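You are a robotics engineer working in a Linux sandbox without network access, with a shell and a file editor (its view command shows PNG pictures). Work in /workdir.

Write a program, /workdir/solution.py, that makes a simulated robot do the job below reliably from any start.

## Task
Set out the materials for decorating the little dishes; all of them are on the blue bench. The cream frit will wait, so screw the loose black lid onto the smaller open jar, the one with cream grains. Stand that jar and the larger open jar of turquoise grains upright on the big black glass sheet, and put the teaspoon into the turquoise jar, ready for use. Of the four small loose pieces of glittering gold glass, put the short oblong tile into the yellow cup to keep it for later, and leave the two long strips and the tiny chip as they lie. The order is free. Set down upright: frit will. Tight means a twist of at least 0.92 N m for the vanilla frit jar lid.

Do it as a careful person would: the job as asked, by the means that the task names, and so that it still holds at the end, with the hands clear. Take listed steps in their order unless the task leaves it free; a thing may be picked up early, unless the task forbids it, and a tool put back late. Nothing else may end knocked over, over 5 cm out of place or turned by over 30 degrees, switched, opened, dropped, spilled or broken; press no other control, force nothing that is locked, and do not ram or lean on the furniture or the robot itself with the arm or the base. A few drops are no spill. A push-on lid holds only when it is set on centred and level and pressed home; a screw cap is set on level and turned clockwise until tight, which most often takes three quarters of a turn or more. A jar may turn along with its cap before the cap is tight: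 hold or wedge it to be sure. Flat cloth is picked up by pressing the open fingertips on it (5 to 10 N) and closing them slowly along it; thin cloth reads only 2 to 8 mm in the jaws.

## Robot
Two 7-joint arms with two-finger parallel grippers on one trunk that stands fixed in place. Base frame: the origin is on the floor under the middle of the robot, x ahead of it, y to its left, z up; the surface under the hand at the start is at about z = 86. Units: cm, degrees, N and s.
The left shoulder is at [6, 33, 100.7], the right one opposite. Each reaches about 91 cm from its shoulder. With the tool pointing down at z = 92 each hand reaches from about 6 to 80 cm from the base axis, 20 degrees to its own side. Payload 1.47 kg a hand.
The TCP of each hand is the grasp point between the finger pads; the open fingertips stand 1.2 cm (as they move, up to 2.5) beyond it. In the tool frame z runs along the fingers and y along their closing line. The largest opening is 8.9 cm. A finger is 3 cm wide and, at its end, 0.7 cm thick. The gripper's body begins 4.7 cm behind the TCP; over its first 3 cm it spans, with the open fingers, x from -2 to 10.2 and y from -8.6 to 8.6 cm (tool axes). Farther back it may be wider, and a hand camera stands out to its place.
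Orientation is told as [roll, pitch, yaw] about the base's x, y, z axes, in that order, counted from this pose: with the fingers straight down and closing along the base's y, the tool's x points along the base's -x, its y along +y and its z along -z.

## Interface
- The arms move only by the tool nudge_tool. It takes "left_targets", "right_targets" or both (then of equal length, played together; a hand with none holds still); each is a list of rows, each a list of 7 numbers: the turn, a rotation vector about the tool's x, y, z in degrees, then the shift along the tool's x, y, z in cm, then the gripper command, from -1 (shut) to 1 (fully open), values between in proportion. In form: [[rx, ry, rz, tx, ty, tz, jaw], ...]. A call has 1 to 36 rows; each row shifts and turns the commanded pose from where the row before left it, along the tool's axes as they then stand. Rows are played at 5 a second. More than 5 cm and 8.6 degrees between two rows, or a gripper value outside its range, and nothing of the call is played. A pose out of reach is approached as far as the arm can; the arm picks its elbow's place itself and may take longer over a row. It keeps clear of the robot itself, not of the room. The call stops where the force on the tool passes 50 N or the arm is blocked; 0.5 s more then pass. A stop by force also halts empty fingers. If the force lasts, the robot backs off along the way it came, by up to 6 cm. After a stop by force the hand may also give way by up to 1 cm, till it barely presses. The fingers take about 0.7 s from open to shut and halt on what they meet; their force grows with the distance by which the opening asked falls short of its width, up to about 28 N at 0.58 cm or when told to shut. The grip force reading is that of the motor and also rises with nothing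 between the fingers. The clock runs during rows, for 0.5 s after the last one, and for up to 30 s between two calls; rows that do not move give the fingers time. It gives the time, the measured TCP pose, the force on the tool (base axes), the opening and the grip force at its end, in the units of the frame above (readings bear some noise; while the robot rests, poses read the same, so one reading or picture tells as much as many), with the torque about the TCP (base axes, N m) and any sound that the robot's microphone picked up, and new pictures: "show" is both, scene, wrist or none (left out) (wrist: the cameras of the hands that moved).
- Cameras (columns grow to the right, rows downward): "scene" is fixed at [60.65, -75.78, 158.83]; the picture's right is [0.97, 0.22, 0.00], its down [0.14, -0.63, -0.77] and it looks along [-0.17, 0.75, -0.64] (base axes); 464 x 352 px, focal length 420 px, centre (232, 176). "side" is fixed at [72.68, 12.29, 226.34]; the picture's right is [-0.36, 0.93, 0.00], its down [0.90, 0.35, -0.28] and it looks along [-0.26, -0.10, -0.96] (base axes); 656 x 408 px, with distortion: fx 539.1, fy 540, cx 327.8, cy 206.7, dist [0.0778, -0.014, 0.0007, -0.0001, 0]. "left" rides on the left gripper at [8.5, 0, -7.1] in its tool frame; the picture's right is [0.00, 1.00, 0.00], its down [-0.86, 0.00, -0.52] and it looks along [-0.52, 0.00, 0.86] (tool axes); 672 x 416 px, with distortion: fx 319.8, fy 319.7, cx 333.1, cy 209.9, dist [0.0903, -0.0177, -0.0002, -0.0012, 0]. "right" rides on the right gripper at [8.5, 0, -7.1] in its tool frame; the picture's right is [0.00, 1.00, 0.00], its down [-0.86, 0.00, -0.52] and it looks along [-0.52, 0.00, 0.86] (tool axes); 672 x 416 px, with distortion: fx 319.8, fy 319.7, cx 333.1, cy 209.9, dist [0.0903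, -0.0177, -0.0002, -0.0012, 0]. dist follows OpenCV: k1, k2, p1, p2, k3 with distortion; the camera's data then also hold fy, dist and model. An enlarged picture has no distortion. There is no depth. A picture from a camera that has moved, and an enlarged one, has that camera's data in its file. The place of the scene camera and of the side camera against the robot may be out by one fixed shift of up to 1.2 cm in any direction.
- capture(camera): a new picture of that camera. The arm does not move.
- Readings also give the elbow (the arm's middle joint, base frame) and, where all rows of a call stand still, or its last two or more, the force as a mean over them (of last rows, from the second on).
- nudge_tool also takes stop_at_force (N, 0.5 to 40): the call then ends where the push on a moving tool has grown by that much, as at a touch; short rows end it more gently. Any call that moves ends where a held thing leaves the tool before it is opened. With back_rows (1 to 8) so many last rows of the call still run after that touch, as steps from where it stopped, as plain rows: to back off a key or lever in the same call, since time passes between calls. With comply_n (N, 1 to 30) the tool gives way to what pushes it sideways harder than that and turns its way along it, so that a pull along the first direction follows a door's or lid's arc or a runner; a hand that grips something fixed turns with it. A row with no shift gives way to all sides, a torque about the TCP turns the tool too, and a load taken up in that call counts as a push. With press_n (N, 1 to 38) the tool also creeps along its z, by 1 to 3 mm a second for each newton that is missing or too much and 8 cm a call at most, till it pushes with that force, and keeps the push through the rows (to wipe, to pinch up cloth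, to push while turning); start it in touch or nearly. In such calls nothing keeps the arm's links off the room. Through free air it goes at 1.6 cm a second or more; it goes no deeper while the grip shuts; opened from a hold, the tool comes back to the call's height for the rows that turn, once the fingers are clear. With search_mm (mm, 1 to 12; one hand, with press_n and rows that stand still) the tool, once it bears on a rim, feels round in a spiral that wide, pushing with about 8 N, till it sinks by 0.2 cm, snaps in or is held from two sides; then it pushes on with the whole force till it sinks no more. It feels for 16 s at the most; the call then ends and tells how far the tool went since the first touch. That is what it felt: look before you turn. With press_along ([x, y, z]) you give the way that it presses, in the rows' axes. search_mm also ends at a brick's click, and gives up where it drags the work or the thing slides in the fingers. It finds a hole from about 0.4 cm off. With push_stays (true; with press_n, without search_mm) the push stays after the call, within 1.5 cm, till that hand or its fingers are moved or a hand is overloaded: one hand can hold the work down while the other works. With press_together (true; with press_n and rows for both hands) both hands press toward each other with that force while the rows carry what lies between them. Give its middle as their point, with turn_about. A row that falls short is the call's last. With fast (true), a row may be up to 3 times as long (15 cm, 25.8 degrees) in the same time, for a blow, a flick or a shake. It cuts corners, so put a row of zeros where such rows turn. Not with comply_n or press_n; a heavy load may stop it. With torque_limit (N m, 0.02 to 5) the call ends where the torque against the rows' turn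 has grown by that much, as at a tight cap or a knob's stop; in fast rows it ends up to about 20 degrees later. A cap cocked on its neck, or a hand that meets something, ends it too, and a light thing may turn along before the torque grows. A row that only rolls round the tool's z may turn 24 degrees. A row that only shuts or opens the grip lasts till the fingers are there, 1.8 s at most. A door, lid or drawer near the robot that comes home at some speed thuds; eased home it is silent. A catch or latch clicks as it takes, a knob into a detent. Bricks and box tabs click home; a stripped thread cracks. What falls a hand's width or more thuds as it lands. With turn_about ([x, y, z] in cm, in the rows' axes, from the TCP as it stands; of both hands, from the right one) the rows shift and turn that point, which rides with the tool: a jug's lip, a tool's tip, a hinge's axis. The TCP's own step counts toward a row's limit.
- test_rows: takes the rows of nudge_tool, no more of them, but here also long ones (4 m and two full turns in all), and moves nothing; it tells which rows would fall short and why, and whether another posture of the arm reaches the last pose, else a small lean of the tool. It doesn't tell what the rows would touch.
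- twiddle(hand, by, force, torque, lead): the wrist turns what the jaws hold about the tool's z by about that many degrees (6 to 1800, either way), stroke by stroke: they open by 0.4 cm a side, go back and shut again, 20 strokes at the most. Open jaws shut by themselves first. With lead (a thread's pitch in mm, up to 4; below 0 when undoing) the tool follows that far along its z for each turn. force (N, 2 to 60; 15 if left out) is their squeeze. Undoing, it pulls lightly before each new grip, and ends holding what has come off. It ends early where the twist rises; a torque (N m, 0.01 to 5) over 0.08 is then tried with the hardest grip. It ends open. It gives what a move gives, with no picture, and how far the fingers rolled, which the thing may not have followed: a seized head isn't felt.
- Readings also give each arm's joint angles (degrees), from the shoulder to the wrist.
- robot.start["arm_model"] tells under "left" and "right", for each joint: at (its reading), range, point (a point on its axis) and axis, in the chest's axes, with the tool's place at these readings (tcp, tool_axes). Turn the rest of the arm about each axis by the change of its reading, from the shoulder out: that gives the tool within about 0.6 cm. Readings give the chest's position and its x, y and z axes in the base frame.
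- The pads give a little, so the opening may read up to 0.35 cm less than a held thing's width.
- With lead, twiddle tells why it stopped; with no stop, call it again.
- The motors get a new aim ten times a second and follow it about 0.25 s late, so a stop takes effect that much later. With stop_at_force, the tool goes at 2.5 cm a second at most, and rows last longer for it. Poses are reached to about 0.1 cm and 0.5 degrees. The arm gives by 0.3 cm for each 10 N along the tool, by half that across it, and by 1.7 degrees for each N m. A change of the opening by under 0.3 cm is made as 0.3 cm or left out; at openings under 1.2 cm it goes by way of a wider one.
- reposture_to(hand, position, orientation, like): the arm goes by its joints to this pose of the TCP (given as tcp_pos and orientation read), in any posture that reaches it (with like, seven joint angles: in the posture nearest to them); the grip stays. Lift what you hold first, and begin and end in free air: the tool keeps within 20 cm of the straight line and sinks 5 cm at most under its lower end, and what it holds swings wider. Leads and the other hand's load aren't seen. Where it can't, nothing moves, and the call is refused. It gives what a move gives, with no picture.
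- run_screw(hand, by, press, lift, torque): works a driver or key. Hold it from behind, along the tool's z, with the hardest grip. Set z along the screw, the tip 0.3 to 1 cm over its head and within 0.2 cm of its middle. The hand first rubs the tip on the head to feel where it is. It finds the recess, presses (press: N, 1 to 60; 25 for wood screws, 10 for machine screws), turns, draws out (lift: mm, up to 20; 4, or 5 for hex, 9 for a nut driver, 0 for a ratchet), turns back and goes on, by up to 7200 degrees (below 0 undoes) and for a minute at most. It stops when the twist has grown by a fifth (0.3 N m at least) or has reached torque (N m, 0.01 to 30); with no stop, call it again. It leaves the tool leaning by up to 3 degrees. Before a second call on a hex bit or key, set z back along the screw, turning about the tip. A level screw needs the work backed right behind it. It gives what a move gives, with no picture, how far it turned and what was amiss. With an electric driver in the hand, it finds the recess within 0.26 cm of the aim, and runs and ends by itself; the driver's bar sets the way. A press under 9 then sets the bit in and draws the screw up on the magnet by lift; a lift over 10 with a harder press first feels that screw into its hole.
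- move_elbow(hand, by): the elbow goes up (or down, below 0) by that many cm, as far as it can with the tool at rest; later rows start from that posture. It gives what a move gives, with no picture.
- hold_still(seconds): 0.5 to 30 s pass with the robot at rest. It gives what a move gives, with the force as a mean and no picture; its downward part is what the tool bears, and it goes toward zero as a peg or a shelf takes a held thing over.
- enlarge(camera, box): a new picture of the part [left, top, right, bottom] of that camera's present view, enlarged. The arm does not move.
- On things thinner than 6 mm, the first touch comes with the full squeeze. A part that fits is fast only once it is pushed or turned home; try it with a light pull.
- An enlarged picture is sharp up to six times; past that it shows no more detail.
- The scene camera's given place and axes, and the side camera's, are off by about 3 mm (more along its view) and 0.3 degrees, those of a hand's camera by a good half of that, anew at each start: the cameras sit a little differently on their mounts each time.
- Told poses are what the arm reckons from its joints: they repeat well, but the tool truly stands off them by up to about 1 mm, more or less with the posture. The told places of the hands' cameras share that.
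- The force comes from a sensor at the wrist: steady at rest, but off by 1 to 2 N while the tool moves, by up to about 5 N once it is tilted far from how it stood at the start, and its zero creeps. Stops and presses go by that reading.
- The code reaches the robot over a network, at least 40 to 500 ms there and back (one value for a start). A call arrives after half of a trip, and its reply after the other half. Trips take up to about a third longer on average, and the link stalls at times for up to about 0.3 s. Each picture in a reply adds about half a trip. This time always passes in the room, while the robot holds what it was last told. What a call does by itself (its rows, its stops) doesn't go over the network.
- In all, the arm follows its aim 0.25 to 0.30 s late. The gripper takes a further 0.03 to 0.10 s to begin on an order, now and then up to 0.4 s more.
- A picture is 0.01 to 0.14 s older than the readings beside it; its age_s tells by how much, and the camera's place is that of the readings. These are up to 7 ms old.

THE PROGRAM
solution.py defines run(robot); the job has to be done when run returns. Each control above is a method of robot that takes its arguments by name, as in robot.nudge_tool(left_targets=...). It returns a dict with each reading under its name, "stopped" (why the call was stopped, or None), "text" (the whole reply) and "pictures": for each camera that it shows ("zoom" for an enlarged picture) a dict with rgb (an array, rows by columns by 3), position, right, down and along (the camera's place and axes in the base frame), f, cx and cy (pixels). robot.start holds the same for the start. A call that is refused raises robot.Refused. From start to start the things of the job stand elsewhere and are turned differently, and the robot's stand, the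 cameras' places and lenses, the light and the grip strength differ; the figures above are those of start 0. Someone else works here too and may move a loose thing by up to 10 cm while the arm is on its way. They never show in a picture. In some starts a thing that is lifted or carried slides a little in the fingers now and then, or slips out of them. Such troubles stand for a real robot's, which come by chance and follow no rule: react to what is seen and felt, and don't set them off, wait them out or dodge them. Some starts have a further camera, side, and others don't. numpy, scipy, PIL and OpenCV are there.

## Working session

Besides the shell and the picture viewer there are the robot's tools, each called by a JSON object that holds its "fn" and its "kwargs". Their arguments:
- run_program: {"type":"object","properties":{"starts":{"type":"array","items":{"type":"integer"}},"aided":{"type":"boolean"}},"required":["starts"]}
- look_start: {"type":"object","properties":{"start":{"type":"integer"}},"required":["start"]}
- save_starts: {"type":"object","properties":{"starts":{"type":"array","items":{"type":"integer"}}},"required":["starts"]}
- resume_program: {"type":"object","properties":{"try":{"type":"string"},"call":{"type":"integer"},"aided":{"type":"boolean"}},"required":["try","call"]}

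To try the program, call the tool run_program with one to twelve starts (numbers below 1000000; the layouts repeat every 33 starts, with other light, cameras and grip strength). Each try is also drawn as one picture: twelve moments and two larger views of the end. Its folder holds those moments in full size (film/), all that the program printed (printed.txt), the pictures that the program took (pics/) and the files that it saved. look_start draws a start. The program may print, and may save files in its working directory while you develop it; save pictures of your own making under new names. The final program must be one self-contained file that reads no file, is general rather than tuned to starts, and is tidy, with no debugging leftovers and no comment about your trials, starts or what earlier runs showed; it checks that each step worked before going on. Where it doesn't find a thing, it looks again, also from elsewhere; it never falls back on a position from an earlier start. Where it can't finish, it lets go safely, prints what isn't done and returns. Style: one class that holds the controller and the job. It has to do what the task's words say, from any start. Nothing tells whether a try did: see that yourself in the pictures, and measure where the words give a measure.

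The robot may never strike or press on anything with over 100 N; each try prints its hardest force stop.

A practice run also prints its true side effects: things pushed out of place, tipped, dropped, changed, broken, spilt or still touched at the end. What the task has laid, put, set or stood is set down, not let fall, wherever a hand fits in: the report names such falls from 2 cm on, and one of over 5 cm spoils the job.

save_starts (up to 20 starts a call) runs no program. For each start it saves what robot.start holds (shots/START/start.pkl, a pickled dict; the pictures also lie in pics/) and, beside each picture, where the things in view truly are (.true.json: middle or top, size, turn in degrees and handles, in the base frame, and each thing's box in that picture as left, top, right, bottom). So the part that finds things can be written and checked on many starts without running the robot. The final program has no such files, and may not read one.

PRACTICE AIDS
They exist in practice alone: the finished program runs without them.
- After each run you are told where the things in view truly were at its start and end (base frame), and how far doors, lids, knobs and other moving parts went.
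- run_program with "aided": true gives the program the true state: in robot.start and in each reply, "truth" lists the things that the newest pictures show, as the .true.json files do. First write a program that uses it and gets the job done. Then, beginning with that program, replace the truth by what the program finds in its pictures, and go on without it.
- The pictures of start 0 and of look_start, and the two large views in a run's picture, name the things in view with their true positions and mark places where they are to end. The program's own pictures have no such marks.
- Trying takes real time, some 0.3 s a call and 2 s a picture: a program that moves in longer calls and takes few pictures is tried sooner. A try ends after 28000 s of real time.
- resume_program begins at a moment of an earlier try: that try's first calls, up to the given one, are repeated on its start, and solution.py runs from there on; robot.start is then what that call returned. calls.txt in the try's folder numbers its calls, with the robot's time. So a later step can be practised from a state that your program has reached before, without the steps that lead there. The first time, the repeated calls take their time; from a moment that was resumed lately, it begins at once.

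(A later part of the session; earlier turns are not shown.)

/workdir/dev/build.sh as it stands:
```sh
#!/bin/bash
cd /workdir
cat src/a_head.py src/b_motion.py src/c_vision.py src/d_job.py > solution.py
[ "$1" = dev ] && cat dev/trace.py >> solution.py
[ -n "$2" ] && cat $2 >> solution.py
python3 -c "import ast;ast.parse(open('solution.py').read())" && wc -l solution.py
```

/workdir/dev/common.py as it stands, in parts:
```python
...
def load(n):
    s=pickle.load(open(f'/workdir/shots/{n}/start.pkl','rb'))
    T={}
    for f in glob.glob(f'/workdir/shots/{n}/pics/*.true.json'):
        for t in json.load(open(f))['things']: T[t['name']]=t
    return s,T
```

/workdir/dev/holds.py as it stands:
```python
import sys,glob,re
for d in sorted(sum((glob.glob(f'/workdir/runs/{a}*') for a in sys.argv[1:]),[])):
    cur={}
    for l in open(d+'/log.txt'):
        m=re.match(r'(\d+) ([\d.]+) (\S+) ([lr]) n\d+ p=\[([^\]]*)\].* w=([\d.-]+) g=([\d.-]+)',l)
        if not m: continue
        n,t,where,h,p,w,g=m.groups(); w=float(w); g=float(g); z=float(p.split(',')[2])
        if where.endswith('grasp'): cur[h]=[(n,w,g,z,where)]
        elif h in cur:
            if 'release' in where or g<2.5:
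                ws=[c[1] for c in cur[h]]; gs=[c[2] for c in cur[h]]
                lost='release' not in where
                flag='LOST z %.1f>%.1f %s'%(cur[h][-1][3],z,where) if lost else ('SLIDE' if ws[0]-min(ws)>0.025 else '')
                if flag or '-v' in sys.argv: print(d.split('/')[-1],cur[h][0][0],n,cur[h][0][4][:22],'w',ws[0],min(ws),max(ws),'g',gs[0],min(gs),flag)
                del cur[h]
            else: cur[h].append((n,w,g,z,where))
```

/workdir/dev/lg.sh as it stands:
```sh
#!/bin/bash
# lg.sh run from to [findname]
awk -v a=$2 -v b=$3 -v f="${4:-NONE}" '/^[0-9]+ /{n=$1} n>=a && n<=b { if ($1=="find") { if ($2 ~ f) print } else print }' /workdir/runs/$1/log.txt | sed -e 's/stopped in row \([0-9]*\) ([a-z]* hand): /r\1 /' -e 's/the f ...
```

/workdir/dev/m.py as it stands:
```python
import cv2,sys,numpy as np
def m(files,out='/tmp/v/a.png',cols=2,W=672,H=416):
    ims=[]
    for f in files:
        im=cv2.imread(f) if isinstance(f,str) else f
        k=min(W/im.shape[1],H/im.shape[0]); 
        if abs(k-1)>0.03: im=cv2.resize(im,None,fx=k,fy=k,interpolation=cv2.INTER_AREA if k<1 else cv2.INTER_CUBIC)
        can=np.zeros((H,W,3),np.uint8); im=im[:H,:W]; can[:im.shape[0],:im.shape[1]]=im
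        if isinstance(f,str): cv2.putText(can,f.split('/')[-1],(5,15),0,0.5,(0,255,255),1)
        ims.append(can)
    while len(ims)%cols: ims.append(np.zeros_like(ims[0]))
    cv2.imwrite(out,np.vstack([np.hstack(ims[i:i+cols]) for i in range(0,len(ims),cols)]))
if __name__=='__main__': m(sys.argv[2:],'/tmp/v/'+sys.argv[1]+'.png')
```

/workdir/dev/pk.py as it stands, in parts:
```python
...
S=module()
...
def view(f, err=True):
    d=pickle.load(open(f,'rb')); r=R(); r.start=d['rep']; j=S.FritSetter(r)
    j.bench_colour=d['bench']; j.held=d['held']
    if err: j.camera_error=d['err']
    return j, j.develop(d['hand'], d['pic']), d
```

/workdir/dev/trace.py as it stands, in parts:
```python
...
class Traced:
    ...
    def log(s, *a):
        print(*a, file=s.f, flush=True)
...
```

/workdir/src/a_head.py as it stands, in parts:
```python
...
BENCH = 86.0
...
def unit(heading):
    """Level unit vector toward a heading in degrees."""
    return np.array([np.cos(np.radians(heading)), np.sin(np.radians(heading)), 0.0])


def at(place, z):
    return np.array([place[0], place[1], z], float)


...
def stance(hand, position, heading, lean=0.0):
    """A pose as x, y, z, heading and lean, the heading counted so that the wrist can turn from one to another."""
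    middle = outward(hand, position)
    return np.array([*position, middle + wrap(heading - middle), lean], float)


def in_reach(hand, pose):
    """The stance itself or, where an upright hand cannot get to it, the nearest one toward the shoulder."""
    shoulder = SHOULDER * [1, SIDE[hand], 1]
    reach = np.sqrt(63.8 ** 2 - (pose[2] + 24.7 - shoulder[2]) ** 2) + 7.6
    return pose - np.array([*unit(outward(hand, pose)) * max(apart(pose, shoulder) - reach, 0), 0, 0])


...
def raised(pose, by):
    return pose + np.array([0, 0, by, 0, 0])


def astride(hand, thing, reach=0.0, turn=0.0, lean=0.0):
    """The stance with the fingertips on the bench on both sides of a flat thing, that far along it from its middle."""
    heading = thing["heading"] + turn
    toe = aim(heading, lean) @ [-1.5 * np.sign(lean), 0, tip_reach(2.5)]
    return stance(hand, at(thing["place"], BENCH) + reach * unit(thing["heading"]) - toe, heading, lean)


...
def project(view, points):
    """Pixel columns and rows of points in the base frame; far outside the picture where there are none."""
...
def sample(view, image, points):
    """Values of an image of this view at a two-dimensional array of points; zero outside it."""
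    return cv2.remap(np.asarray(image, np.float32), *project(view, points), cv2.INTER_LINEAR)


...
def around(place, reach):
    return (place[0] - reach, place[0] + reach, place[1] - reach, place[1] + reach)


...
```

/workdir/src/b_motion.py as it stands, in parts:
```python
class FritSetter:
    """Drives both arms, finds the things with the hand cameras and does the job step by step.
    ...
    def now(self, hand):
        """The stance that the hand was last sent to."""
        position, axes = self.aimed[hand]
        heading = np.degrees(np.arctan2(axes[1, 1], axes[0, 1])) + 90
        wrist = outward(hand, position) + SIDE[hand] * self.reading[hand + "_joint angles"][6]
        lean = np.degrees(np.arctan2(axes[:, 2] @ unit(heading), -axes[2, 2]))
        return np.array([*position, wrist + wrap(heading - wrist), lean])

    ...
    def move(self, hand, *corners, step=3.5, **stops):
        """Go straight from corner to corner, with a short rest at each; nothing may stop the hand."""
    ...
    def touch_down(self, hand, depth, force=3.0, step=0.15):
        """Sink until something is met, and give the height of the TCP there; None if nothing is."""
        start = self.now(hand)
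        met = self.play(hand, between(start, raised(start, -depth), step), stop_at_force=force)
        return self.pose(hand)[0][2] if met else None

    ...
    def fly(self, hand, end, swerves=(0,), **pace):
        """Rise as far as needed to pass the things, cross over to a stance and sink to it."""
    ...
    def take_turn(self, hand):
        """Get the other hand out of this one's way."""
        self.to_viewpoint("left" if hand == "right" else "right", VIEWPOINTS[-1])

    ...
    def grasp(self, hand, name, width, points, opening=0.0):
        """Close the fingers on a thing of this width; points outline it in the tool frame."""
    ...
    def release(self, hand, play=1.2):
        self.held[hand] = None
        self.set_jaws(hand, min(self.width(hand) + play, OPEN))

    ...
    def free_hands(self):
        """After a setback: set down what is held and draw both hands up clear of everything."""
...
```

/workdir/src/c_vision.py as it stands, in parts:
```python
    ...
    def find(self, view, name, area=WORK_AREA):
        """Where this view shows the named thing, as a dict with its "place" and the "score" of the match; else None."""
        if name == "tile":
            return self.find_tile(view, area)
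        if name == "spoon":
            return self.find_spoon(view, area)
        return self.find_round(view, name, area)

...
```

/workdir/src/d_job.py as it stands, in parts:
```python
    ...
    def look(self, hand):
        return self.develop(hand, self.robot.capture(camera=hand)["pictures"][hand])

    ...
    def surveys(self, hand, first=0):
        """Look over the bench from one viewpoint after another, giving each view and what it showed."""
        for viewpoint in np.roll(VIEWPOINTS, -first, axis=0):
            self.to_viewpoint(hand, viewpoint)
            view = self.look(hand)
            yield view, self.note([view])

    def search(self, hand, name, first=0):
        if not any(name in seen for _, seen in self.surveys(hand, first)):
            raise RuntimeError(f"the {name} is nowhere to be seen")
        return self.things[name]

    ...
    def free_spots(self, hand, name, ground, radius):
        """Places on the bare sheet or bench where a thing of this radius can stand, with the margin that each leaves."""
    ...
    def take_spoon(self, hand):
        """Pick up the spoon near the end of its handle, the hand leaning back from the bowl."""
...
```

```bash
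cd /workdir && python - <<'E'
import pickle,glob,numpy as np
for s in (50,44):
    print('==',s)
    last=None
    for f in sorted(glob.glob(f'runs/018_start{s}/v*_left.pkl'))[:34]:
        r=pickle.load(open(f,'rb'))['rep']
        q=np.round(r['left_joint angles']).astype(int)
        if last is None or abs(q-last)[:3].max()>12: print(f[-13:-9], np.round(r['left_tcp_pos']).astype(int), q, np.round(r['left_elbow']).astype(int))
        last=q
print('max |q| per start')
for d in sorted(glob.glob('runs/018_*')):
    out=[]
    for h in ('left','right'):
        Q=np.array([pickle.load(open(f,'rb'))['rep'][h+'_joint angles'] for f in sorted(glob.glob(d+f'/v*_{h}.pkl'))])
        out.append(f"{h[0]} q1 {Q[:,0].min():.0f}..{Q[:,0].max():.0f} q3 {Q[:,2].min():.0f}..{Q[:,2].max():.0f}")
    print(d[-7:],*out)
E
```

```text
== 50
v000 [ 30  11 126] [  43  -18   -1   85    0  113 -138] [  3  36 130]
v005 [66  9 97] [  28   38   -9   64    6   79 -104] [ 26  24 121]
v007 [66  9 97] [ 45  44 -41  62  27  83  66] [ 25  19 119]
v019 [ 44  31 102] [ 54 -28 -43 127 -19  75  76] [  3  43 128]
v021 [ 35  12 127] [ 134  -34  -53   73  -33  124 -113] [ 19  40 127]
v023 [65 11 97] [ 162  -56 -104   67  -54   92  -94] [ 31  36 116]
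v025 [65 11 97] [ 169  -45 -126   68  -35   84   78] [ 29  33 119]
v034 [43 32 95] [ 64 -33 -55 136 -30  68  69] [  4  47 127]
v105 [41  9 98] [132 -60 -68 120 -54  92 -77] [ 26  48 117]
v107 [41  9 98] [107 -23 -65 124 -22  68  78] [ 13  41 129]
v114 [31  6 99] [ 86 -25 -33 134 -14  69 167] [  8  42 129]
v137 [ 29  11 105] [131 -68 -47 126 -45 107 -63] [ 26  50 115]
v149 [ 30  11 105] [ 44 -31  -1 132  -1  79 159] [ -2  40 128]
v174 [ 35  12 127] [ 146  -42  -48   71  -42  131 -104] [ 22  39 125]
v177 [ 30  11 105] [133 -71 -47 126 -47 109 -88] [ 27  50 114]
v193 [ 35  12 127] [ 140  -38  -51   72  -37  127 -109] [ 20  40 126]
v196 [ 59   0 105] [  22   33   16   58   -8   90 -146] [ 24  24 122]
v210 [ 35  12 127] [  22  -10   12   75    2  114 -146] [  6  32 130]
v213 [ 59   0 105] [  25   33   12   58   -7   90 -147] [ 24  24 122]
v227 [ 35  12 127] [  26  -10    8   76    2  114 -146] [  5  32 130]
v230 [ 59   1 105] [  27   33    8   57   -4   90 -148] [ 24  23 123]
v244 [ 35  12 127] [  27  -10    7   75    1  114 -146] [  6  32 130]
v247 [ 59   1 105] [  27   33    7   57   -4   90 -148] [ 24  23 122]
== 44
v000 [ 31  24 121] [  54  -35  -18  105  -11  109 -144] [  0  44 128]
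v005 [66 18 97] [  36   35  -33   73   19   77 -124] [ 24  23 122]
v007 [67 18 97] [ 52  47 -64  72  41  84  50] [ 24  18 119]
v016 [41 54 96] [  80   28 -118  130   27   66    0] [ 13  23 128]
v068 [41 19 98] [ 134   38 -124  132   32   74  -78] [ -2  19 126]
v070 [41 19 98] [ 107   72 -119  128   58  100   80] [  2   6 112]
v078 [31  4 99] [ 128   81 -123  125   62  110  100] [ -8   8 108]
v092 [ 30   9 105] [ 158   45 -134  126   30   90 -144] [-10  23 124]
v104 [ 30   9 105] [  99   99 -146  118   64  143   88] [  4   3 101]
v131 [ 35  12 127] [ 141   20 -128   74   17  118 -161] [  3  25 129]
v134 [ 30   9 105] [ 153   49 -132  126   34   92 -164] [-10  21 123]
v145 [ 60  10 105] [  63   35  -61   72   30   90 -168] [ 19  18 123]
max |q| per start
start12 l q1 21..113 q3 -68..20 r q1 12..129 q3 -53..-4
start43 l q1 16..155 q3 -106..27 r q1 -1..112 q3 -52..18
start44 l q1 36..158 q3 -146..-18 r q1 10..40 q3 -18..18
start46 l q1 -35..173 q3 -144..-11 r q1 6..45 q3 -9..23
start47 l q1 19..164 q3 -159..-22 r q1 22..64 q3 -22..19
start48 l q1 37..168 q3 -157..6 r q1 -14..50 q3 -12..42
start50 l q1 22..169 q3 -126..16 r q1 -0..53 q3 -78..21
start51 l q1 28..112 q3 -65..18 r q1 23..67 q3 -44..10
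start52 l q1 23..175 q3 -134..18 r q1 13..66 q3 -49..2
start53 l q1 37..147 q3 -125..-1 r q1 -8..164 q3 -151..-7
start54 l q1 36..161 q3 -148..-20 r q1 2..44 q3 -14..9
_start7 l q1 45..165 q3 -152..-30 r q1 21..65 q3 -34..-3
```

```bash
cd /workdir && python dev/holds.py 015 018 2>&1 | cut -c1-200 | head -60; cat dev/fstat.py dev/pk.py dev/vv.py
```

```text
015_start0 37 41 carry>take_round>grasp w 6.51 6.48 6.51 g 27.5 27.0 SLIDE
015_start12 12 14 keep_tile>grasp w 1.79 1.79 1.79 g 10.3 10.3 LOST z 90.3>90.2 keep_tile>skim
015_start12 77 81 put_spoon>grasp w 0.81 0.0 0.81 g 27.9 21.5 SLIDE
015_start16 127 130 put_spoon>grasp w 0.84 0.0 0.84 g 27.8 21.2 SLIDE
015_start3 36 38 keep_tile>grasp w 1.82 1.82 1.82 g 11.1 11.1 LOST z 90.3>90.2 keep_tile>skim
015_start3 114 118 carry>take_round>grasp w 6.47 6.4 6.47 g 27.8 24.5 SLIDE
015_start31 37 41 carry>take_round>grasp w 6.6 6.53 6.6 g 28.4 26.2 SLIDE
015_start31 73 82 start_lid>take_round>g w 6.6 6.55 6.6 g 27.5 27.0 SLIDE
015_start5 12 14 keep_tile>grasp w 1.8 1.8 1.8 g 8.6 8.2 LOST z 90.2>90.2 keep_tile>skim
015_start5 76 77 put_spoon>grasp w 0.0 0.0 0.0 g 22.3 22.3 LOST z 88.9>88.9 put_spoon>grasp>set_jaws
015_start5 111 120 start_lid>take_round>g w 6.56 6.52 6.56 g 28.0 26.2 SLIDE
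015_start6 73 80 put_spoon>grasp w 0.79 0.76 0.79 g 27.8 27.8 SLIDE
015_start7 110 114 carry>take_round>grasp w 6.51 6.44 6.51 g 27.5 25.8 SLIDE
018_start12 53 55 take_spoon>pinch>grasp w 0.81 0.0 0.81 g 28.2 3.4 SLIDE
018_start43 12 14 take_tile>pinch>grasp w 1.8 1.8 1.8 g 9.6 9.1 LOST z 90.6>90.6 keep_tile>skim
018_start43 32 45 take_tile>pinch>grasp w 1.72 1.72 1.72 g 5.6 4.6 LOST z 113.0>95.4 locate>sight>fly
018_start43 84 85 take_spoon>pinch>grasp w 0.0 0.0 0.0 g 22.8 22.8 LOST z 89.0>89.0 pinch>grasp>set_jaws
018_start43 121 130 start_lid>take_round>g w 6.64 6.51 6.64 g 28.3 24.4 SLIDE
018_start48 17 18 make_room>pinch>grasp w 1.96 1.96 1.96 g 0.1 0.1 LOST z 89.1>89.0 pinch>grasp>set_jaws
018_start48 50 51 make_room>pinch>grasp w 1.96 1.96 1.96 g 0.0 0.0 LOST z 89.2>89.1 pinch>grasp>set_jaws
018_start50 12 14 take_tile>pinch>grasp w 1.8 1.8 1.8 g 7.5 7.4 LOST z 90.5>90.5 keep_tile>skim
018_start50 70 73 take_spoon>pinch>grasp w 0.84 0.0 0.84 g 27.4 22.6 SLIDE
018_start50 251 257 carry>take_round>grasp w 6.68 6.64 6.68 g 28.2 27.6 SLIDE
018_start52 12 14 take_tile>pinch>grasp w 1.8 1.8 1.8 g 8.2 8.2 LOST z 90.6>90.6 keep_tile>skim
018_start52 32 33 take_tile>pinch>grasp w 1.8 1.8 1.8 g 8.1 8.1 LOST z 88.8>90.6 keep_tile>take_tile>pinch
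018_start52 51 58 take_tile>pinch>grasp w 1.8 1.76 1.8 g 10.2 9.9 SLIDE
018_start52 91 94 take_spoon>pinch>grasp w 0.79 0.0 0.79 g 27.9 21.3 SLIDE
018_start53 53 57 take_spoon>pinch>grasp w 0.79 0.0 0.79 g 28.3 22.7 SLIDE
018_start53 69 73 take_spoon>pinch>grasp w 0.79 0.0 0.79 g 27.7 22.9 SLIDE
018_start53 87 94 take_spoon>pinch>grasp w 0.79 0.26 0.79 g 27.9 24.0 SLIDE
018_start53 106 115 start_lid>take_round>g w 6.6 6.53 6.6 g 27.6 25.9 SLIDE
018_start7 51 52 take_spoon>pinch>grasp w 0.0 0.0 0.0 g 22.9 22.9 LOST z 89.0>89.0 pinch>grasp>set_jaws
import sys,glob,re,numpy as np,collections
K={'cup':'cup','lid':'lid','turquoise':'tur','vanilla':'van','closed':'van','spoon':'spn','tile':'tile'}
T=collections.defaultdict(list);F=collections.defaultdict(list);G=collections.defaultdict(list)
for d in sorted(sum((glob.glob(f'/workdir/runs/{a}*') for a in sys.argv[1:]),[])):
    L=open(d+'/log.txt').read().split('\n')
    caps=[l for l in L if ' capture ' in l]
    truth={}
    def upd(l):
        for k,v in re.findall(r'(\w+)\[([^\]]*)\]/',l): truth[k]=np.array(eval(v))
    for l in caps[::-1]: upd(l)
    n="0"; close=False
    for l in L:
        if ' capture ' in l: upd(l); n=l.split()[0]; close='sight' in l
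        m=re.match(r'\s+find (\w+) (\{.*)',l)
        if m and K[m[1]] in truth:
            f=eval(m[2]); e=np.hypot(*(np.array(f['place'])-truth[K[m[1]]][:2]))
            if e<1.2:
                T[m[1]].append(f['score'])
                if 'grown' in f and close and f['score']>.55: G[m[1]].append(f['grown'])
            elif f['score']>0.5: F[m[1]].append((f['score'],d[-11:],n,round(e,1)))
for k in K:
    print(k,len(T[k]),np.percentile(T[k],[1,5,25,50]).round(2) if T[k] else '', 'grown',np.percentile(G[k],[0,2,50,98,100]).round(2) if G[k] else '')
    print('   false',len(F[k]),[(a,b,c,float(e)) for a,b,c,e in sorted(set(F[k]))[::-1][:7]])
import pickle, sys, numpy as np, cv2
sys.path.insert(0,'/workdir')
import importlib.util
def module():
    import types
    m=types.ModuleType('sol')
    src=''.join(open('/workdir/src/'+f).read() for f in ('a_head.py','b_motion.py','c_vision.py','d_job.py'))
    exec(compile(src,'sol','exec'),m.__dict__); return m
S=module()
class R: pass
def view(f, err=True):
    d=pickle.load(open(f,'rb')); r=R(); r.start=d['rep']; j=S.FritSetter(r)
    j.bench_colour=d['bench']; j.held=d['held']
    if err: j.camera_error=d['err']
    return j, j.develop(d['hand'], d['pic']), d
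import sys,pickle; sys.path.insert(0,'/workdir/dev')
from m import m
m([pickle.load(open('/workdir/runs/'+f+'.pkl','rb'))['pic']['rgb'][...,::-1].copy() for f in sys.argv[1:]])
```

```bash
cd /workdir && for x in "12 53 60" "50 70 78" "52 91 99" "53 53 62" "53 69 78" "53 87 99"; do set -- $x; echo == $1; W=175 dev/lg.sh 018_start$1 $2 $3 NONE | sed -e 's/ F=.*w=/ w=/' -e 's/CAP.*tur/CAP tur/' -e 's/ lid\[.*//' | grep -v "^     |" | head -11; done
```

```text
== 12
53 133.7 take_spoon>pinch>grasp r n1 p=[43.32,-46.44,88.89] o=[0.0,30.1,39.1] w=0.81 g=28.2 q7=142 
54 135.1 put_spoon>take_spoon>pinch r n4 p=[43.29,-46.46,90.74] o=[-0.1,30.0,39.1] w=0.0 g=3.4 q7=141 
FREE HANDS
55 136.3 withdraw>release>set_jaws r n2 p=[43.29,-46.46,90.74] o=[-0.1,30.0,39.1] w=1.2 g=0.1 q7=141 
56 138.8 freed>free_hands>withdraw r n9 p=[43.15,-46.51,107.03] o=[-0.1,30.0,39.2] w=1.2 g=0.1 q7=135 
57 139.8 take_turn>to_viewpoint>fly l n2 p=[35.99,62.01,120.01] o=[0.1,0.0,-45.0] w=1.33 g=0.0 q7=105 
58 141.0 put_spoon>take_spoon>set_jaws r n2 p=[43.15,-46.51,106.99] o=[0.0,30.0,39.2] w=2.81 g=0.0 q7=135 
59 148.8 surveys>to_viewpoint>fly r n36 p=[36.85,-20.09,122.31] o=[0.1,7.2,-75.0] w=2.81 g=0.1 q7=-55 
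60 151.8 surveys>to_viewpoint>fly r n12 p=[34.95,-12.03,127.02] o=[-0.1,-0.3,-0.3] w=2.81 g=0.0 q7=-116 
== 50
70 186.9 take_spoon>pinch>grasp r n1 p=[28.23,-17.97,88.96] o=[0.0,30.0,-77.1] w=0.84 g=27.4 q7=-101 
71 188.7 put_spoon>take_spoon>pinch r n4 p=[28.26,-17.95,90.75] o=[0.0,30.0,-77.1] w=0.84 g=28.2 q7=-99 
72 191.8 put_spoon>skim r n17 p=[39.32,-18.65,90.74] o=[-0.1,30.0,-77.1] w=0.0 g=22.6 q7=-111 STOP r12 the held thing left the tool; the c
FREE HANDS
73 193.1 withdraw>release>set_jaws r n2 p=[39.26,-18.63,90.71] o=[0.0,30.0,-77.1] w=1.2 g=0.0 q7=-111 
74 195.8 freed>free_hands>withdraw r n9 p=[39.34,-18.62,107.0] o=[0.0,30.0,-77.1] w=1.2 g=0.1 q7=-95 
75 197.1 take_turn>to_viewpoint>fly l n2 p=[35.99,62.0,120.04] o=[0.3,-0.1,-45.0] w=1.36 g=0.0 q7=107 
76 198.6 put_spoon>take_spoon>set_jaws r n2 p=[39.34,-18.62,106.98] o=[0.0,30.0,-77.1] w=2.81 g=0.1 q7=-95 
77 202.8 surveys>to_viewpoint>fly r n16 p=[34.97,-11.98,127.04] o=[0.1,0.2,0.0] w=2.81 g=0.1 q7=-142 
78 locate>search>surveys CAP tur[58.7,-19.7,91.8]/61/0 spn[35.4,-15.1,86.7]/103/5
== 52
91 227.8 take_spoon>pinch>grasp r n1 p=[38.05,-50.08,88.93] o=[0.0,29.9,-117.4] w=0.79 g=27.9 q7=-108 
92 229.4 put_spoon>take_spoon>pinch r n4 p=[38.04,-50.08,90.68] o=[0.0,29.8,-117.4] w=0.79 g=27.7 q7=-106 
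93 231.2 put_spoon>skim r n25 p=[40.88,-45.38,90.72] o=[-0.1,29.8,-117.4] w=0.0 g=21.3 q7=-100 STOP r6 the held thing left the tool; th
FREE HANDS
94 232.5 withdraw>release>set_jaws r n2 p=[40.88,-45.39,90.73] o=[0.0,29.8,-117.4] w=1.21 g=0.1 q7=-100 
95 235.1 freed>free_hands>withdraw r n9 p=[40.85,-45.41,106.99] o=[0.0,29.8,-117.4] w=1.21 g=0.0 q7=-85 
96 236.3 take_turn>to_viewpoint>fly l n2 p=[36.04,61.97,120.04] o=[0.3,-0.1,-45.2] w=1.24 g=0.0 q7=87 
97 237.8 put_spoon>take_spoon>set_jaws r n2 p=[40.85,-45.4,106.99] o=[0.0,29.8,-117.4] w=2.81 g=0.1 q7=-85 
98 242.8 surveys>to_viewpoint>fly r n21 p=[34.97,-11.98,126.98] o=[-0.2,0.2,0.2] w=2.81 g=0.1 q7=-141 
99 locate>search>surveys CAP tur[59.1,-14.6,91.8]/52/0 spn[40.8,-45.4,86.7]/62/5
== 53
53 126.7 take_spoon>pinch>grasp r n1 p=[30.89,-16.16,88.93] o=[-0.2,29.7,-117.7] w=0.79 g=28.3 q7=-35 
54 128.1 put_spoon>take_spoon>pinch r n4 p=[30.83,-16.16,90.69] o=[-0.2,29.7,-117.7] w=0.79 g=27.8 q7=-34 
55 131.5 put_spoon>skim r n14 p=[43.81,-15.33,90.69] o=[0.1,29.9,-117.9] w=0.79 g=27.6 q7=-49 
56 133.5 L>s>fly r n15 p=[48.59,-15.1,98.44] o=[0.0,20.4,-102.4] w=0.0 g=22.7 q7=-60 STOP r7 the held thing left the tool; the commanded po
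FREE HANDS
57 134.7 withdraw>release>set_jaws r n2 p=[48.58,-15.07,98.45] o=[0.0,20.4,-102.3] w=1.19 g=0.2 q7=-60 
58 136.5 freed>free_hands>withdraw r n6 p=[48.52,-15.13,107.03] o=[0.1,20.4,-102.3] w=1.19 g=0.1 q7=-55 
59 137.6 take_turn>to_viewpoint>fly l n2 p=[35.97,62.02,120.01] o=[-0.1,0.0,-44.7] w=1.32 g=0.1 q7=82 
60 138.8 put_spoon>take_spoon>set_jaws r n2 p=[48.52,-15.13,107.0] o=[0.0,20.4,-102.3] w=2.81 g=0.0 q7=-55 
61 143.2 surveys>to_viewpoint>fly r n18 p=[34.96,-12.0,127.05] o=[0.1,0.0,-0.1] w=2.81 g=0.0 q7=-131 
62 locate>search>surveys CAP tur[58.8,-14.5,91.8]/164/0 spn[44.7,-16.7,86.7]/65/13
== 53
69 160.3 take_spoon>pinch>grasp r n1 p=[43.22,-19.66,88.93] o=[-0.2,29.9,-114.4] w=0.79 g=27.7 q7=-48 
70 161.7 put_spoon>take_spoon>pinch r n4 p=[43.2,-19.66,90.77] o=[-0.2,29.9,-114.4] w=0.79 g=28.0 q7=-46 
71 162.9 put_spoon>skim r n3 p=[45.03,-19.05,90.79] o=[-0.2,30.0,-114.4] w=0.79 g=28.0 q7=-48 
72 165.7 L>s>fly r n14 p=[55.64,-15.48,103.27] o=[-0.2,6.9,-80.4] w=0.0 g=22.9 q7=-68 STOP r11 the held thing left the tool; the commanded 
FREE HANDS
73 166.7 withdraw>release>set_jaws r n2 p=[55.63,-15.48,103.28] o=[-0.1,6.9,-80.4] w=1.19 g=0.1 q7=-68 
74 168.1 freed>free_hands>withdraw r n4 p=[55.65,-15.49,107.04] o=[-0.1,6.9,-80.4] w=1.19 g=0.0 q7=-68 
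75 169.1 take_turn>to_viewpoint>fly l n2 p=[35.98,62.01,120.01] o=[-0.1,0.0,-45.2] w=1.32 g=0.0 q7=82 
76 170.3 put_spoon>take_spoon>set_jaws r n2 p=[55.65,-15.5,107.03] o=[-0.1,6.9,-80.4] w=2.81 g=0.0 q7=-68 
77 173.5 surveys>to_viewpoint>fly r n13 p=[34.94,-12.03,126.93] o=[0.0,0.0,-0.1] w=2.81 g=0.0 q7=-124 
78 locate>search>surveys CAP tur[58.8,-14.5,91.8]/164/0 spn[51.3,-22.2,86.7]/92/18
== 53
87 194.3 take_spoon>pinch>grasp r n1 p=[51.08,-25.44,88.93] o=[-0.2,30.1,-90.4] w=0.79 g=27.9 q7=-79 
88 195.7 put_spoon>take_spoon>pinch r n4 p=[51.1,-25.49,90.69] o=[-0.1,30.1,-90.4] w=0.79 g=28.0 q7=-78 
89 198.7 L>s>fly r n12 p=[58.58,-14.26,105.51] o=[0.1,-0.1,-70.4] w=0.79 g=28.0 q7=-71 
90 put_spoon>L>s CAP tur[58.8,-14.5,91.8]/164/0 spn[58.0,-12.7,102.0]/111/35
91 201.6 put_spoon>fly r n10 p=[58.47,-14.18,109.72] o=[0.0,-49.9,-70.6] w=0.79 g=27.7 q7=-60 
92 205.4 put_spoon>touch_down r n16 p=[58.51,-14.16,101.72] o=[-0.1,-49.9,-70.6] w=0.79 g=27.9 q7=-50 
93 210.3 put_spoon>touch_down r n23 p=[58.57,-14.19,97.88] o=[0.0,-49.9,-70.6] w=0.26 g=24.0 q7=-47 STOP r21 touch
FREE HANDS
94 211.7 withdraw>release>set_jaws r n2 p=[58.57,-14.19,97.88] o=[0.0,-49.9,-70.6] w=1.49 g=0.0 q7=-47 
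95 213.5 freed>free_hands>withdraw r n6 p=[58.52,-14.17,107.05] o=[0.0,-49.8,-70.6] w=1.49 g=0.2 q7=-56 
96 221.3 take_turn>to_viewpoint>fly r n36 p=[38.35,-57.27,118.74] o=[-0.2,-4.9,69.8] w=1.49 g=0.2 q7=111 
```

```bash
cd /workdir && python - <<'E'
import sys,glob,re,pickle,numpy as np,cv2
sys.path.insert(0,'dev')
from pk import S,view
tiles=[]
for d in sorted(glob.glob('runs/018_*')):
    L=[l for l in open(d+'/log.txt') if 'put_spoon>locate>sight capture' in l and re.search(r'spn\[[^\]]*\]/-?\d+/(7\d|6\d)',l)]
    if not L: continue
    l=L[-1]; n=int(l.split()[0]); tur=eval(re.search(r'tur(\[[^\]]*\])',l)[1])
    print(d[-7:], n, re.search(r'tur\S*',l)[0], re.search(r'spn\S*',l)[0])
    j,v,_=view(d+f'/v{n:03d}_right.pkl')
    u,w=S.project(v,np.array([[tur[0],tur[1],97.3]]))
    u,w=int(u[0]),int(w[0])
    im=cv2.copyMakeBorder(v['rgb'],140,140,140,140,0)[w:w+280,u:u+280]
    tiles.append(im)
while len(tiles)%4: tiles.append(tiles[0]*0)
cv2.imwrite('/tmp/v/a.png',np.vstack([np.hstack(tiles[i:i+4]) for i in range(0,len(tiles),4)])[...,::-1])
E
```

```text
start12 81 ture spn[59.7,-18.1,95.2]/-119/71
start43 111 ture spn[59.6,-7.9,95.2]/-101/72
start44 64 ture spn[59.5,-11.8,95.4]/109/74
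start46 73 ture spn[64.0,-8.0,94.8]/-109/74
start47 157 ture spn[58.8,-7.8,94.6]/-84/71
start48 92 ture spn[58.3,-13.0,94.9]/-69/72
start50 97 ture spn[58.8,-21.6,95.1]/97/73
start51 65 ture spn[58.6,-12.7,95.1]/-73/72
start52 118 ture spn[60.0,-16.5,95.1]/120/75
start54 64 ture spn[60.1,-7.7,95.3]/112/72
_start7 76 ture spn[60.1,-10.9,95.0]/131/71
```

View /tmp/v/a.png

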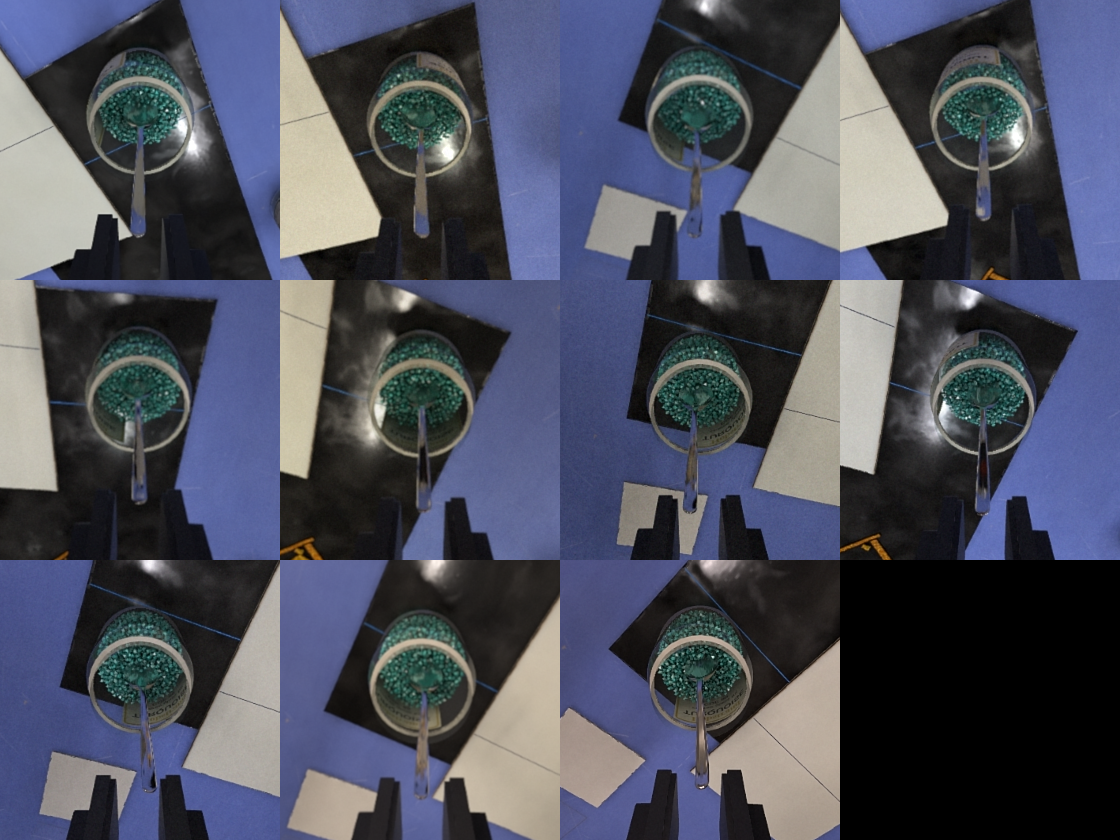

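```bash
cd /workdir && cat > dev/inj.py <<'E'
import sys,glob,re,pickle,numpy as np,cv2,itertools,time
sys.path.insert(0,'dev')
from pk import S,view
from scipy.ndimage import gaussian_filter1d
def score(v,place):
    log=np.log(v['colour']+0.1)
    along=np.linspace(0.6,3.9,18)[:,None,None]; across=np.arange(-0.9,0.91,0.05)[None,:,None]
    best=(0,)
    for az,skew in itertools.product(range(0,360,4),(-0.12,0,0.12)):
        out,side=S.unit(az),S.unit(az+90)
        pts=S.at(place,97.3)+2.8*out+along*(0.31*out+0.95*S.UP+skew*side)+across*side
        strip=S.sample(v,log,pts); free=S.sample(v,v['free'],pts)>0.99
        e=np.linalg.norm(strip[:,4:]-strip[:,:-4],axis=2)*(free[:,4:]&free[:,:-4])
        e=np.minimum(e,0.5)
        x=across[0,2:-2,0]
        prof=np.percentile(e,35,axis=0)
        l=prof[(x<-0.22)&(x>-0.55)].max(); r=prof[(x>0.22)&(x<0.55)].max()
        s=min(l,r)-0.5*(prof[0]+prof[-1])/2
        if s>best[0]: best=(round(float(s),2),az,skew)
    return best
P=[];N=[]
for d in sorted(glob.glob('runs/018_*')+glob.glob('runs/015_*')):
    for l in open(d+'/log.txt'):
        if 'locate>sight capture' in l and "'right'" in l and ('put_spoon' in l or 'stand_turq' in l or 'take_round' in l):
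            m=re.search(r' tur(\[[^\]]*\])',l); sp=re.search(r'spn(\[[^\]]*\])/-?\d+/(\d+)',l)
            if not m or 'take_spoon' in l: continue
            tur=eval(m[1]); n=int(l.split()[0])
            inside=sp and int(sp[2])>60 and eval(sp[1])[2]<96.5
            j,v,dd=view(d+f'/v{n:03d}_right.pkl')
            if dd['held']['right']: continue
            f=j.find(v,'turquoise',S.around(tur,3))
            if not f: continue
            t=time.time(); (P if inside else N).append((score(v,f['place']),d[-11:],n))
print(time.time()-t)
print('with',len(P),sorted(P)[:12]);print('without',len(N),sorted(N)[::-1][:12])
E
python dev/inj.py
```

```text
0.06272292137145996
with 22 [((0.36, 96, 0.12), '/015_start8', 128), ((0.37, 172, -0.12), '015_start16', 152), ((0.39, 172, -0.12), '/015_start5', 100), ((0.4, 112, 0), '018_start44', 64), ((0.4, 116, 0), '018_start54', 64), ((0.4, 148, -0.12), '/015_start7', 136), ((0.42, 84, 0.12), '018_start50', 97), ((0.42, 100, 0), '/015_start3', 140), ((0.42, 132, -0.12), '/015_start0', 63), ((0.43, 296, 0), '015_start31', 63), ((0.44, 112, 0), '018_start48', 92), ((0.45, 128, -0.12), '018_start52', 118)]
without 72 [((0.45, 168, 0.12), '018_start44', 33), ((0.45, 4, -0.12), '/015_start9', 105), ((0.44, 356, 0), '018_start44', 31), ((0.44, 184, -0.12), '/015_start8', 108), ((0.44, 156, 0.12), '018_start12', 33), ((0.44, 156, 0.12), '015_start12', 68), ((0.44, 148, 0.12), '015_start31', 43), ((0.43, 180, 0), '018_start54', 43), ((0.43, 176, 0.12), '/015_start5', 68), ((0.43, 8, -0.12), '018_start48', 59), ((0.42, 340, 0.12), '018_start12', 31), ((0.42, 188, -0.12), '018_start48', 71)]
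```

```bash
cd /workdir && sed -i 's/itertools.product(range(0,360,4),(-0.12,0,0.12))/itertools.product(np.degrees(np.arctan2(*(place-v["position"][:2])[::-1]))+np.arange(-48,49,4),(-0.12,0,0.12))/; s/np.linspace(0.6,3.9,18)/np.linspace(1.0,3.9,18)/; s/best=(round(float(s),2),az,skew)/best=(round(float(s),2),int(az),skew)/' dev/inj.py && python dev/inj.py
```

```text
0.01843571662902832
with 22 [((0.02, -34, -0.12), '015_start16', 152), ((0.07, 109, 0), '015_start31', 63), ((0.15, -45, 0), '/015_start7', 136), ((0.16, -86, 0.12), '018_start50', 97), ((0.16, -63, 0), '018_start52', 118), ((0.2, -64, -0.12), '/015_start8', 128), ((0.25, -77, 0), '015_start27', 69), ((0.26, -69, 0), '018_start44', 64), ((0.26, 96, 0.12), '/015_start4', 69), ((0.27, -59, -0.12), '018_start54', 64), ((0.3, -65, -0.12), '/015_start3', 140), ((0.35, -61, 0), '/015_start0', 63)]
without 72 [((0.32, 117, 0), '018_start50', 49), ((0.24, 148, 0.12), '018_start52', 70), ((0.21, 163, 0), '015_start31', 31), ((0.16, 118, 0.12), '015_start16', 107), ((0.13, -2, 0), '018_start44', 33), ((0.13, -16, 0.12), '015_start16', 109), ((0.12, 34, 0), '018_start52', 72), ((0.12, -5, 0), '/015_start0', 33), ((0.11, 144, -0.12), '018_start48', 59), ((0.11, 119, -0.12), '/018_start7', 30), ((0.11, 5, 0), '015_start31', 33), ((0.1, 119, -0.12), '/015_start7', 104)]
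```

```bash
cd /workdir && cat > dev/crop.py <<'E'
import sys,glob,re,pickle,numpy as np,cv2
sys.path.insert(0,'dev')
from pk import S,view
tiles=[]
key=sys.argv[1]; z=float(sys.argv[2])
for a in sys.argv[3:]:
    d,n=a.split(':'); n=int(n)
    l=[l for l in open(f'runs/{d}/log.txt') if l.startswith(f'{n} ')][0]
    p=eval(re.search(' '+key+r'(\[[^\]]*\])',l)[1])
    j,v,_=view(glob.glob(f'runs/{d}/v{n:03d}_*.pkl')[0])
    u,w=S.project(v,np.array([[p[0],p[1],z]])); u,w=int(u[0]),int(w[0])
    tiles.append(cv2.copyMakeBorder(v['rgb'],140,140,140,140,0)[w:w+280,u:u+280])
while len(tiles)%4: tiles.append(tiles[0]*0)
cv2.imwrite('/tmp/v/a.png',np.vstack([np.hstack(tiles[i:i+4]) for i in range(0,len(tiles),4)])[...,::-1])
E
python dev/crop.py tur 97.3 015_start16:152 015_start31:63 015_start7:136 015_start8:128 018_start50:49 018_start52:70 015_start31:31 015_start16:107
```

```text
(no output)
```

View /tmp/v/a.png

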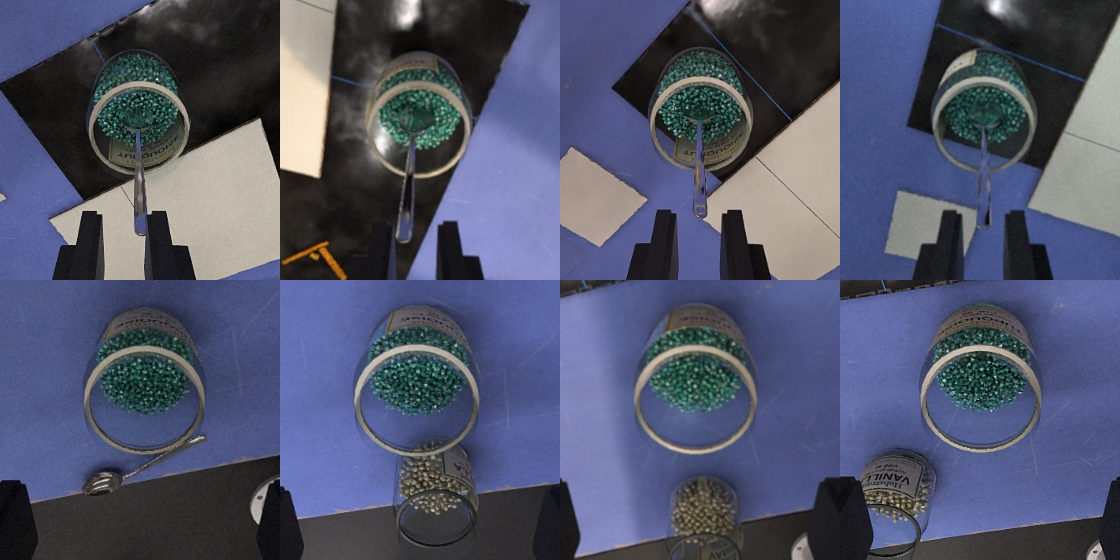

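```bash
cd /workdir && python - <<'E'
s=open('dev/inj.py').read()
a=s.index('def score'); b=s.index('P=[]')
s=s[:a]+'''def score(v,place):
    log=np.log(v['colour']+0.1)
    along,across=np.meshgrid(np.arange(1.0,3.9,0.05),np.arange(-0.6,0.61,0.05),indexing='ij')
    away=np.degrees(np.arctan2(*(place-v["position"][:2])[::-1]))
    best=(0,)
    for az,skew in itertools.product(away+np.arange(-48,49,3),(-12,0,12)):
        pts=S.at(place,97.3)+2.8*S.unit(az)+along[...,None]*(0.31*S.unit(az+2*skew)+0.95*S.UP)+across[...,None]*S.unit(az+90)
        strip=gaussian_filter1d(S.sample(v,log,pts),3,axis=0)
        dl,da=(np.linalg.norm(g,axis=2) for g in np.gradient(strip,axis=(0,1)))
        e=(da**2-4*dl**2)/(da**2+4*dl**2+0.03**2)
        prof=e.mean(axis=0); x=across[0]
        s=min(prof[x<-0.2].max(),prof[x>0.2].max())
        if s>best[0]: best=(round(float(s),2),int(az),skew)
    return best
'''+s[b:]
open('dev/inj.py','w').write(s)
E
python dev/inj.py
```

```text
0.02619624137878418
with 22 [((0.49, -48, 0), '/015_start7', 136), ((0.51, -69, 0), '/015_start8', 128), ((0.61, -45, 0), '/018_start7', 76), ((0.64, -62, 0), '/015_start0', 63), ((0.64, 114, 0), '018_start48', 92), ((0.65, -60, 0), '018_start54', 64), ((0.69, -75, 0), '015_start27', 69), ((0.74, -62, 0), '018_start52', 118), ((0.75, 111, 0), '/015_start9', 138), ((0.78, -83, 0), '018_start50', 97), ((0.78, -65, 0), '/015_start3', 140), ((0.8, -71, 0), '018_start44', 64)]
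without 72 [((0.6, 122, -12), '/015_start7', 104), ((0.49, 122, -12), '/018_start7', 30), ((0.45, 2, 12), '015_start31', 33), ((0.43, 169, 12), '015_start31', 31), ((0.43, -2, 0), '018_start44', 33), ((0.42, 11, 12), '/015_start6', 53), ((0.4, -13, 12), '018_start54', 33), ((0.39, -18, 12), '015_start16', 109), ((0.36, 198, 0), '018_start52', 70), ((0.29, -8, 12), '015_start31', 43), ((0.28, 133, -12), '015_start16', 107), ((0.24, 3, 12), '018_start53', 33)]
```

```bash
cd /workdir && grep -n "put_spoon" runs/018_start44/log.txt | head -3 | cut -c1-150; grep -n "put_spoon" runs/018_start46/log.txt | head -1 | cut -c1-150; sed -n 40,50p runs/018_start44/calls.txt | cut -c1-120; cat > dev/x_sheet.py <<'E'


def run(robot):
    import pickle
    t = Traced(robot); job = FritSetter(t); hand = "right"
    develop = job.develop
    def kept(hand, picture):
        pickle.dump(dict(pic=picture, hand=hand, rep={k: v for k, v in job.reading.items() if k not in ('pictures', 'truth')}, held=job.held, err=job.camera_error, bench=job.bench_colour), open(f'v{t.n:03d}_{hand}.pkl', 'wb'))
        return develop(hand, picture)
    job.develop = kept
    job.free_hands()
    job.take_turn(hand)
    places, margins = job.free_spots(hand, "turquoise", "sheet", 1.0)
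    front = job.sheet[:, 0, 0].min(); jar = job.things["turquoise"]["place"]
    job.take_spoon(hand)
    for spot, heading in (((front + 5, jar[1] + 16), 80), ((front + 0.5, jar[1] + 14), 10), ((front + 7, jar[1] + 15), -110)):
        thing = dict(place=np.array(spot), heading=heading)
        pose = astride(hand, thing, -3.6, 0, 30)
        job.fly(hand, raised(job.now(hand), 18), step=2.0)
        job.move(hand, raised(pose, 20), raised(pose, 2.5), step=2.0)
        job.touch_down(hand, 3.0)
        pose = job.now(hand)
        job.release(hand, 1.5)
        job.move(hand, raised(pose, 20))
        job.things["spoon"] = thing
        for view, seen in job.surveys(hand): print(seen)
        for turn, height in ((0, 14), (90, 22)):
            job.fly(hand, in_reach(hand, stance(hand, at(spot, BENCH + height), heading + turn))); job.look(hand)
        if heading == -110: break
        job.fly(hand, raised(pose, 8)); job.move(hand, pose, step=0.6)
        job.grasp(hand, "spoon", 0.8, [[0, 0, 2]])
E
dev/build.sh dev dev/x_sheet.py
```

```text
82:45 131.5 put_spoon>take_spoon>set_jaws r n2 p=[58.66,-9.72,105.27] o=[0.0,-0.1,-0.7] F=[0.6,0.1,0.1] M=[-0.02,0.09,0.0] w=2.8 g=0.1 q7=-155 
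87:48 140.9 put_spoon>take_spoon>pinch r n12 p=[31.75,-28.39,90.55] o=[-0.2,30.0,-113.0] F=[0.7,0.5,0.2] M=[-0.02,0.12,0.04] w=2.8 g=0.1 q7=-81 
88:49 142.6 put_spoon>take_spoon>pinch r n3 p=[31.75,-28.39,90.58] o=[-0.2,30.0,-113.0] F=[0.8,0.5,0.2] M=[-0.03,0.13,0.05] w=2.8 g=0.0 q7=-81 
106:53 147.8 put_spoon>take_spoon>set_jaws r n2 p=[63.47,-9.48,105.21] o=[0.0,-0.1,0.5] F=[0.1,0.2,-0.1] M=[-0.03,0.03,-0.01] w=2.75 g=0.1 q7=-160 
40 124.1 s nudge_tool
41 125.7 s nudge_tool
42 127.6 s nudge_tool
43 128.0 s capture
44 129.7 s nudge_tool
45 131.5 s nudge_tool
46 136.3 s nudge_tool
47 136.7 s capture
48 140.9 s nudge_tool
49 142.6 s nudge_tool
50 146.3 s nudge_tool
1176 solution.py
```

{"fn": "resume_program", "kwargs": {"try": "018_start44", "call": 44, "aided": true}}

```text
start 44: the program crashed; ended at 179 s after 18 calls; force stops 0; side effects: none; picture: runs/019_start44/film.png
truly, at the start (base frame, cm): dichroic glass tile middle [66.3, 18.7, 86.4], turned -123.0 degrees; frit cup middle [43.3, 57.3, 88.8], turned -158.0 degrees; vanilla frit jar middle [30.1, 9.1, 90.5], turned -54.0 degrees; big black glass sheet middle [66.4, 4.3, 86.1], turned -90.0 degrees; turquoise frit jar middle [40.2, -5.1, 91.5], turned -50.0 degrees; teaspoon middle [33.2, -25.4, 86.7], turned 66.0 degrees; vanilla frit jar lid middle [41.0, 19.0, 86.8], turned -90.0 degrees
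truly, at the end (base frame, cm): dichroic glass tile middle [43.3, 57.7, 86.5], turned -125.0 degrees; frit cup middle [43.2, 57.3, 88.8], turned -158.0 degrees; vanilla frit jar middle [30.1, 9.1, 90.5], turned -54.0 degrees; big black glass sheet middle [66.4, 4.3, 86.1], turned -90.0 degrees; turquoise frit jar middle [58.8, -9.8, 91.8], turned -50.0 degrees; teaspoon middle [42.0, -15.9, 86.7], turned 80.0 degrees; white glass square middle [58.5, -28.5, 86.1], turned -88.0 degrees; clear glass square middle [58.5, -40.5, 86.1], turned -93.0 degrees; vanilla frit jar lid middle [41.0, 19.0, 86.8], turned -90.0 degrees; big white glass sheet middle [77.6, -7.9, 86.4], turned -90.0 degrees; clear glass strip middle [65.0, 64.5, 86.9], turned -87.0 degrees; wide dichroic glass strip middle [63.5, 17.9, 86.4], turned 129.0 degrees
Traceback (most recent call last):
  File "solution.py", line 1165, in run
    job.move(hand, raised(pose, 20), raised(pose, 2.5), step=2.0)
    ~~~~~~~~^^^^^^^^^^^^^^^^^^^^^^^^^^^^^^^^^^^^^^^^^^^^^^^^^^^^^
  File "solution.py", line 250, in move
    if self.play(hand, stances, **stops):
       ~~~~~~~~~^^^^^^^^^^^^^^^^^^^^^^^^
  File "solution.py", line 240, in play
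    self.check_hold(hand)
    ~~~~~~~~~~~~~~~^^^^^^
  File "solution.py", line 378, in check_hold
    raise RuntimeError(f"the {held['name']} slipped out of the fingers")
RuntimeError: the spoon slipped out of the fingers
```

{"fn": "resume_program", "kwargs": {"try": "018_start46", "call": 52, "aided": true}}

```text
start 46: the program crashed; ended at 152 s after 4 calls; force stops 0; side effects: none; picture: runs/020_start46/film.png
truly, at the start (base frame, cm): dichroic glass tile middle [71.3, 18.7, 86.4], turned -123.0 degrees; frit cup middle [35.4, 29.8, 88.8], turned -40.0 degrees; vanilla frit jar middle [37.4, 9.0, 90.5], turned -30.0 degrees; big black glass sheet middle [71.4, 4.3, 86.1], turned -90.0 degrees; turquoise frit jar middle [34.7, -8.7, 91.5], turned 18.0 degrees; teaspoon middle [37.4, -35.9, 86.7], turned -126.0 degrees
truly, at the end (base frame, cm): dichroic glass tile middle [35.3, 29.6, 86.5], turned -127.0 degrees; frit cup middle [35.4, 29.9, 88.8], turned -40.0 degrees; vanilla frit jar middle [37.4, 9.0, 90.5], turned -30.0 degrees; big black glass sheet middle [71.4, 4.3, 86.1], turned -90.0 degrees; turquoise frit jar middle [63.7, -9.5, 91.8], turned 18.0 degrees; teaspoon middle [37.4, -35.9, 86.7], turned -126.0 degrees
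Traceback (most recent call last):
  File "solution.py", line 1159, in run
    front = job.sheet[:, 0, 0].min(); jar = job.things["turquoise"]["place"]
                                            ~~~~~~~~~~^^^^^^^^^^^^^
KeyError: 'turquoise'
```

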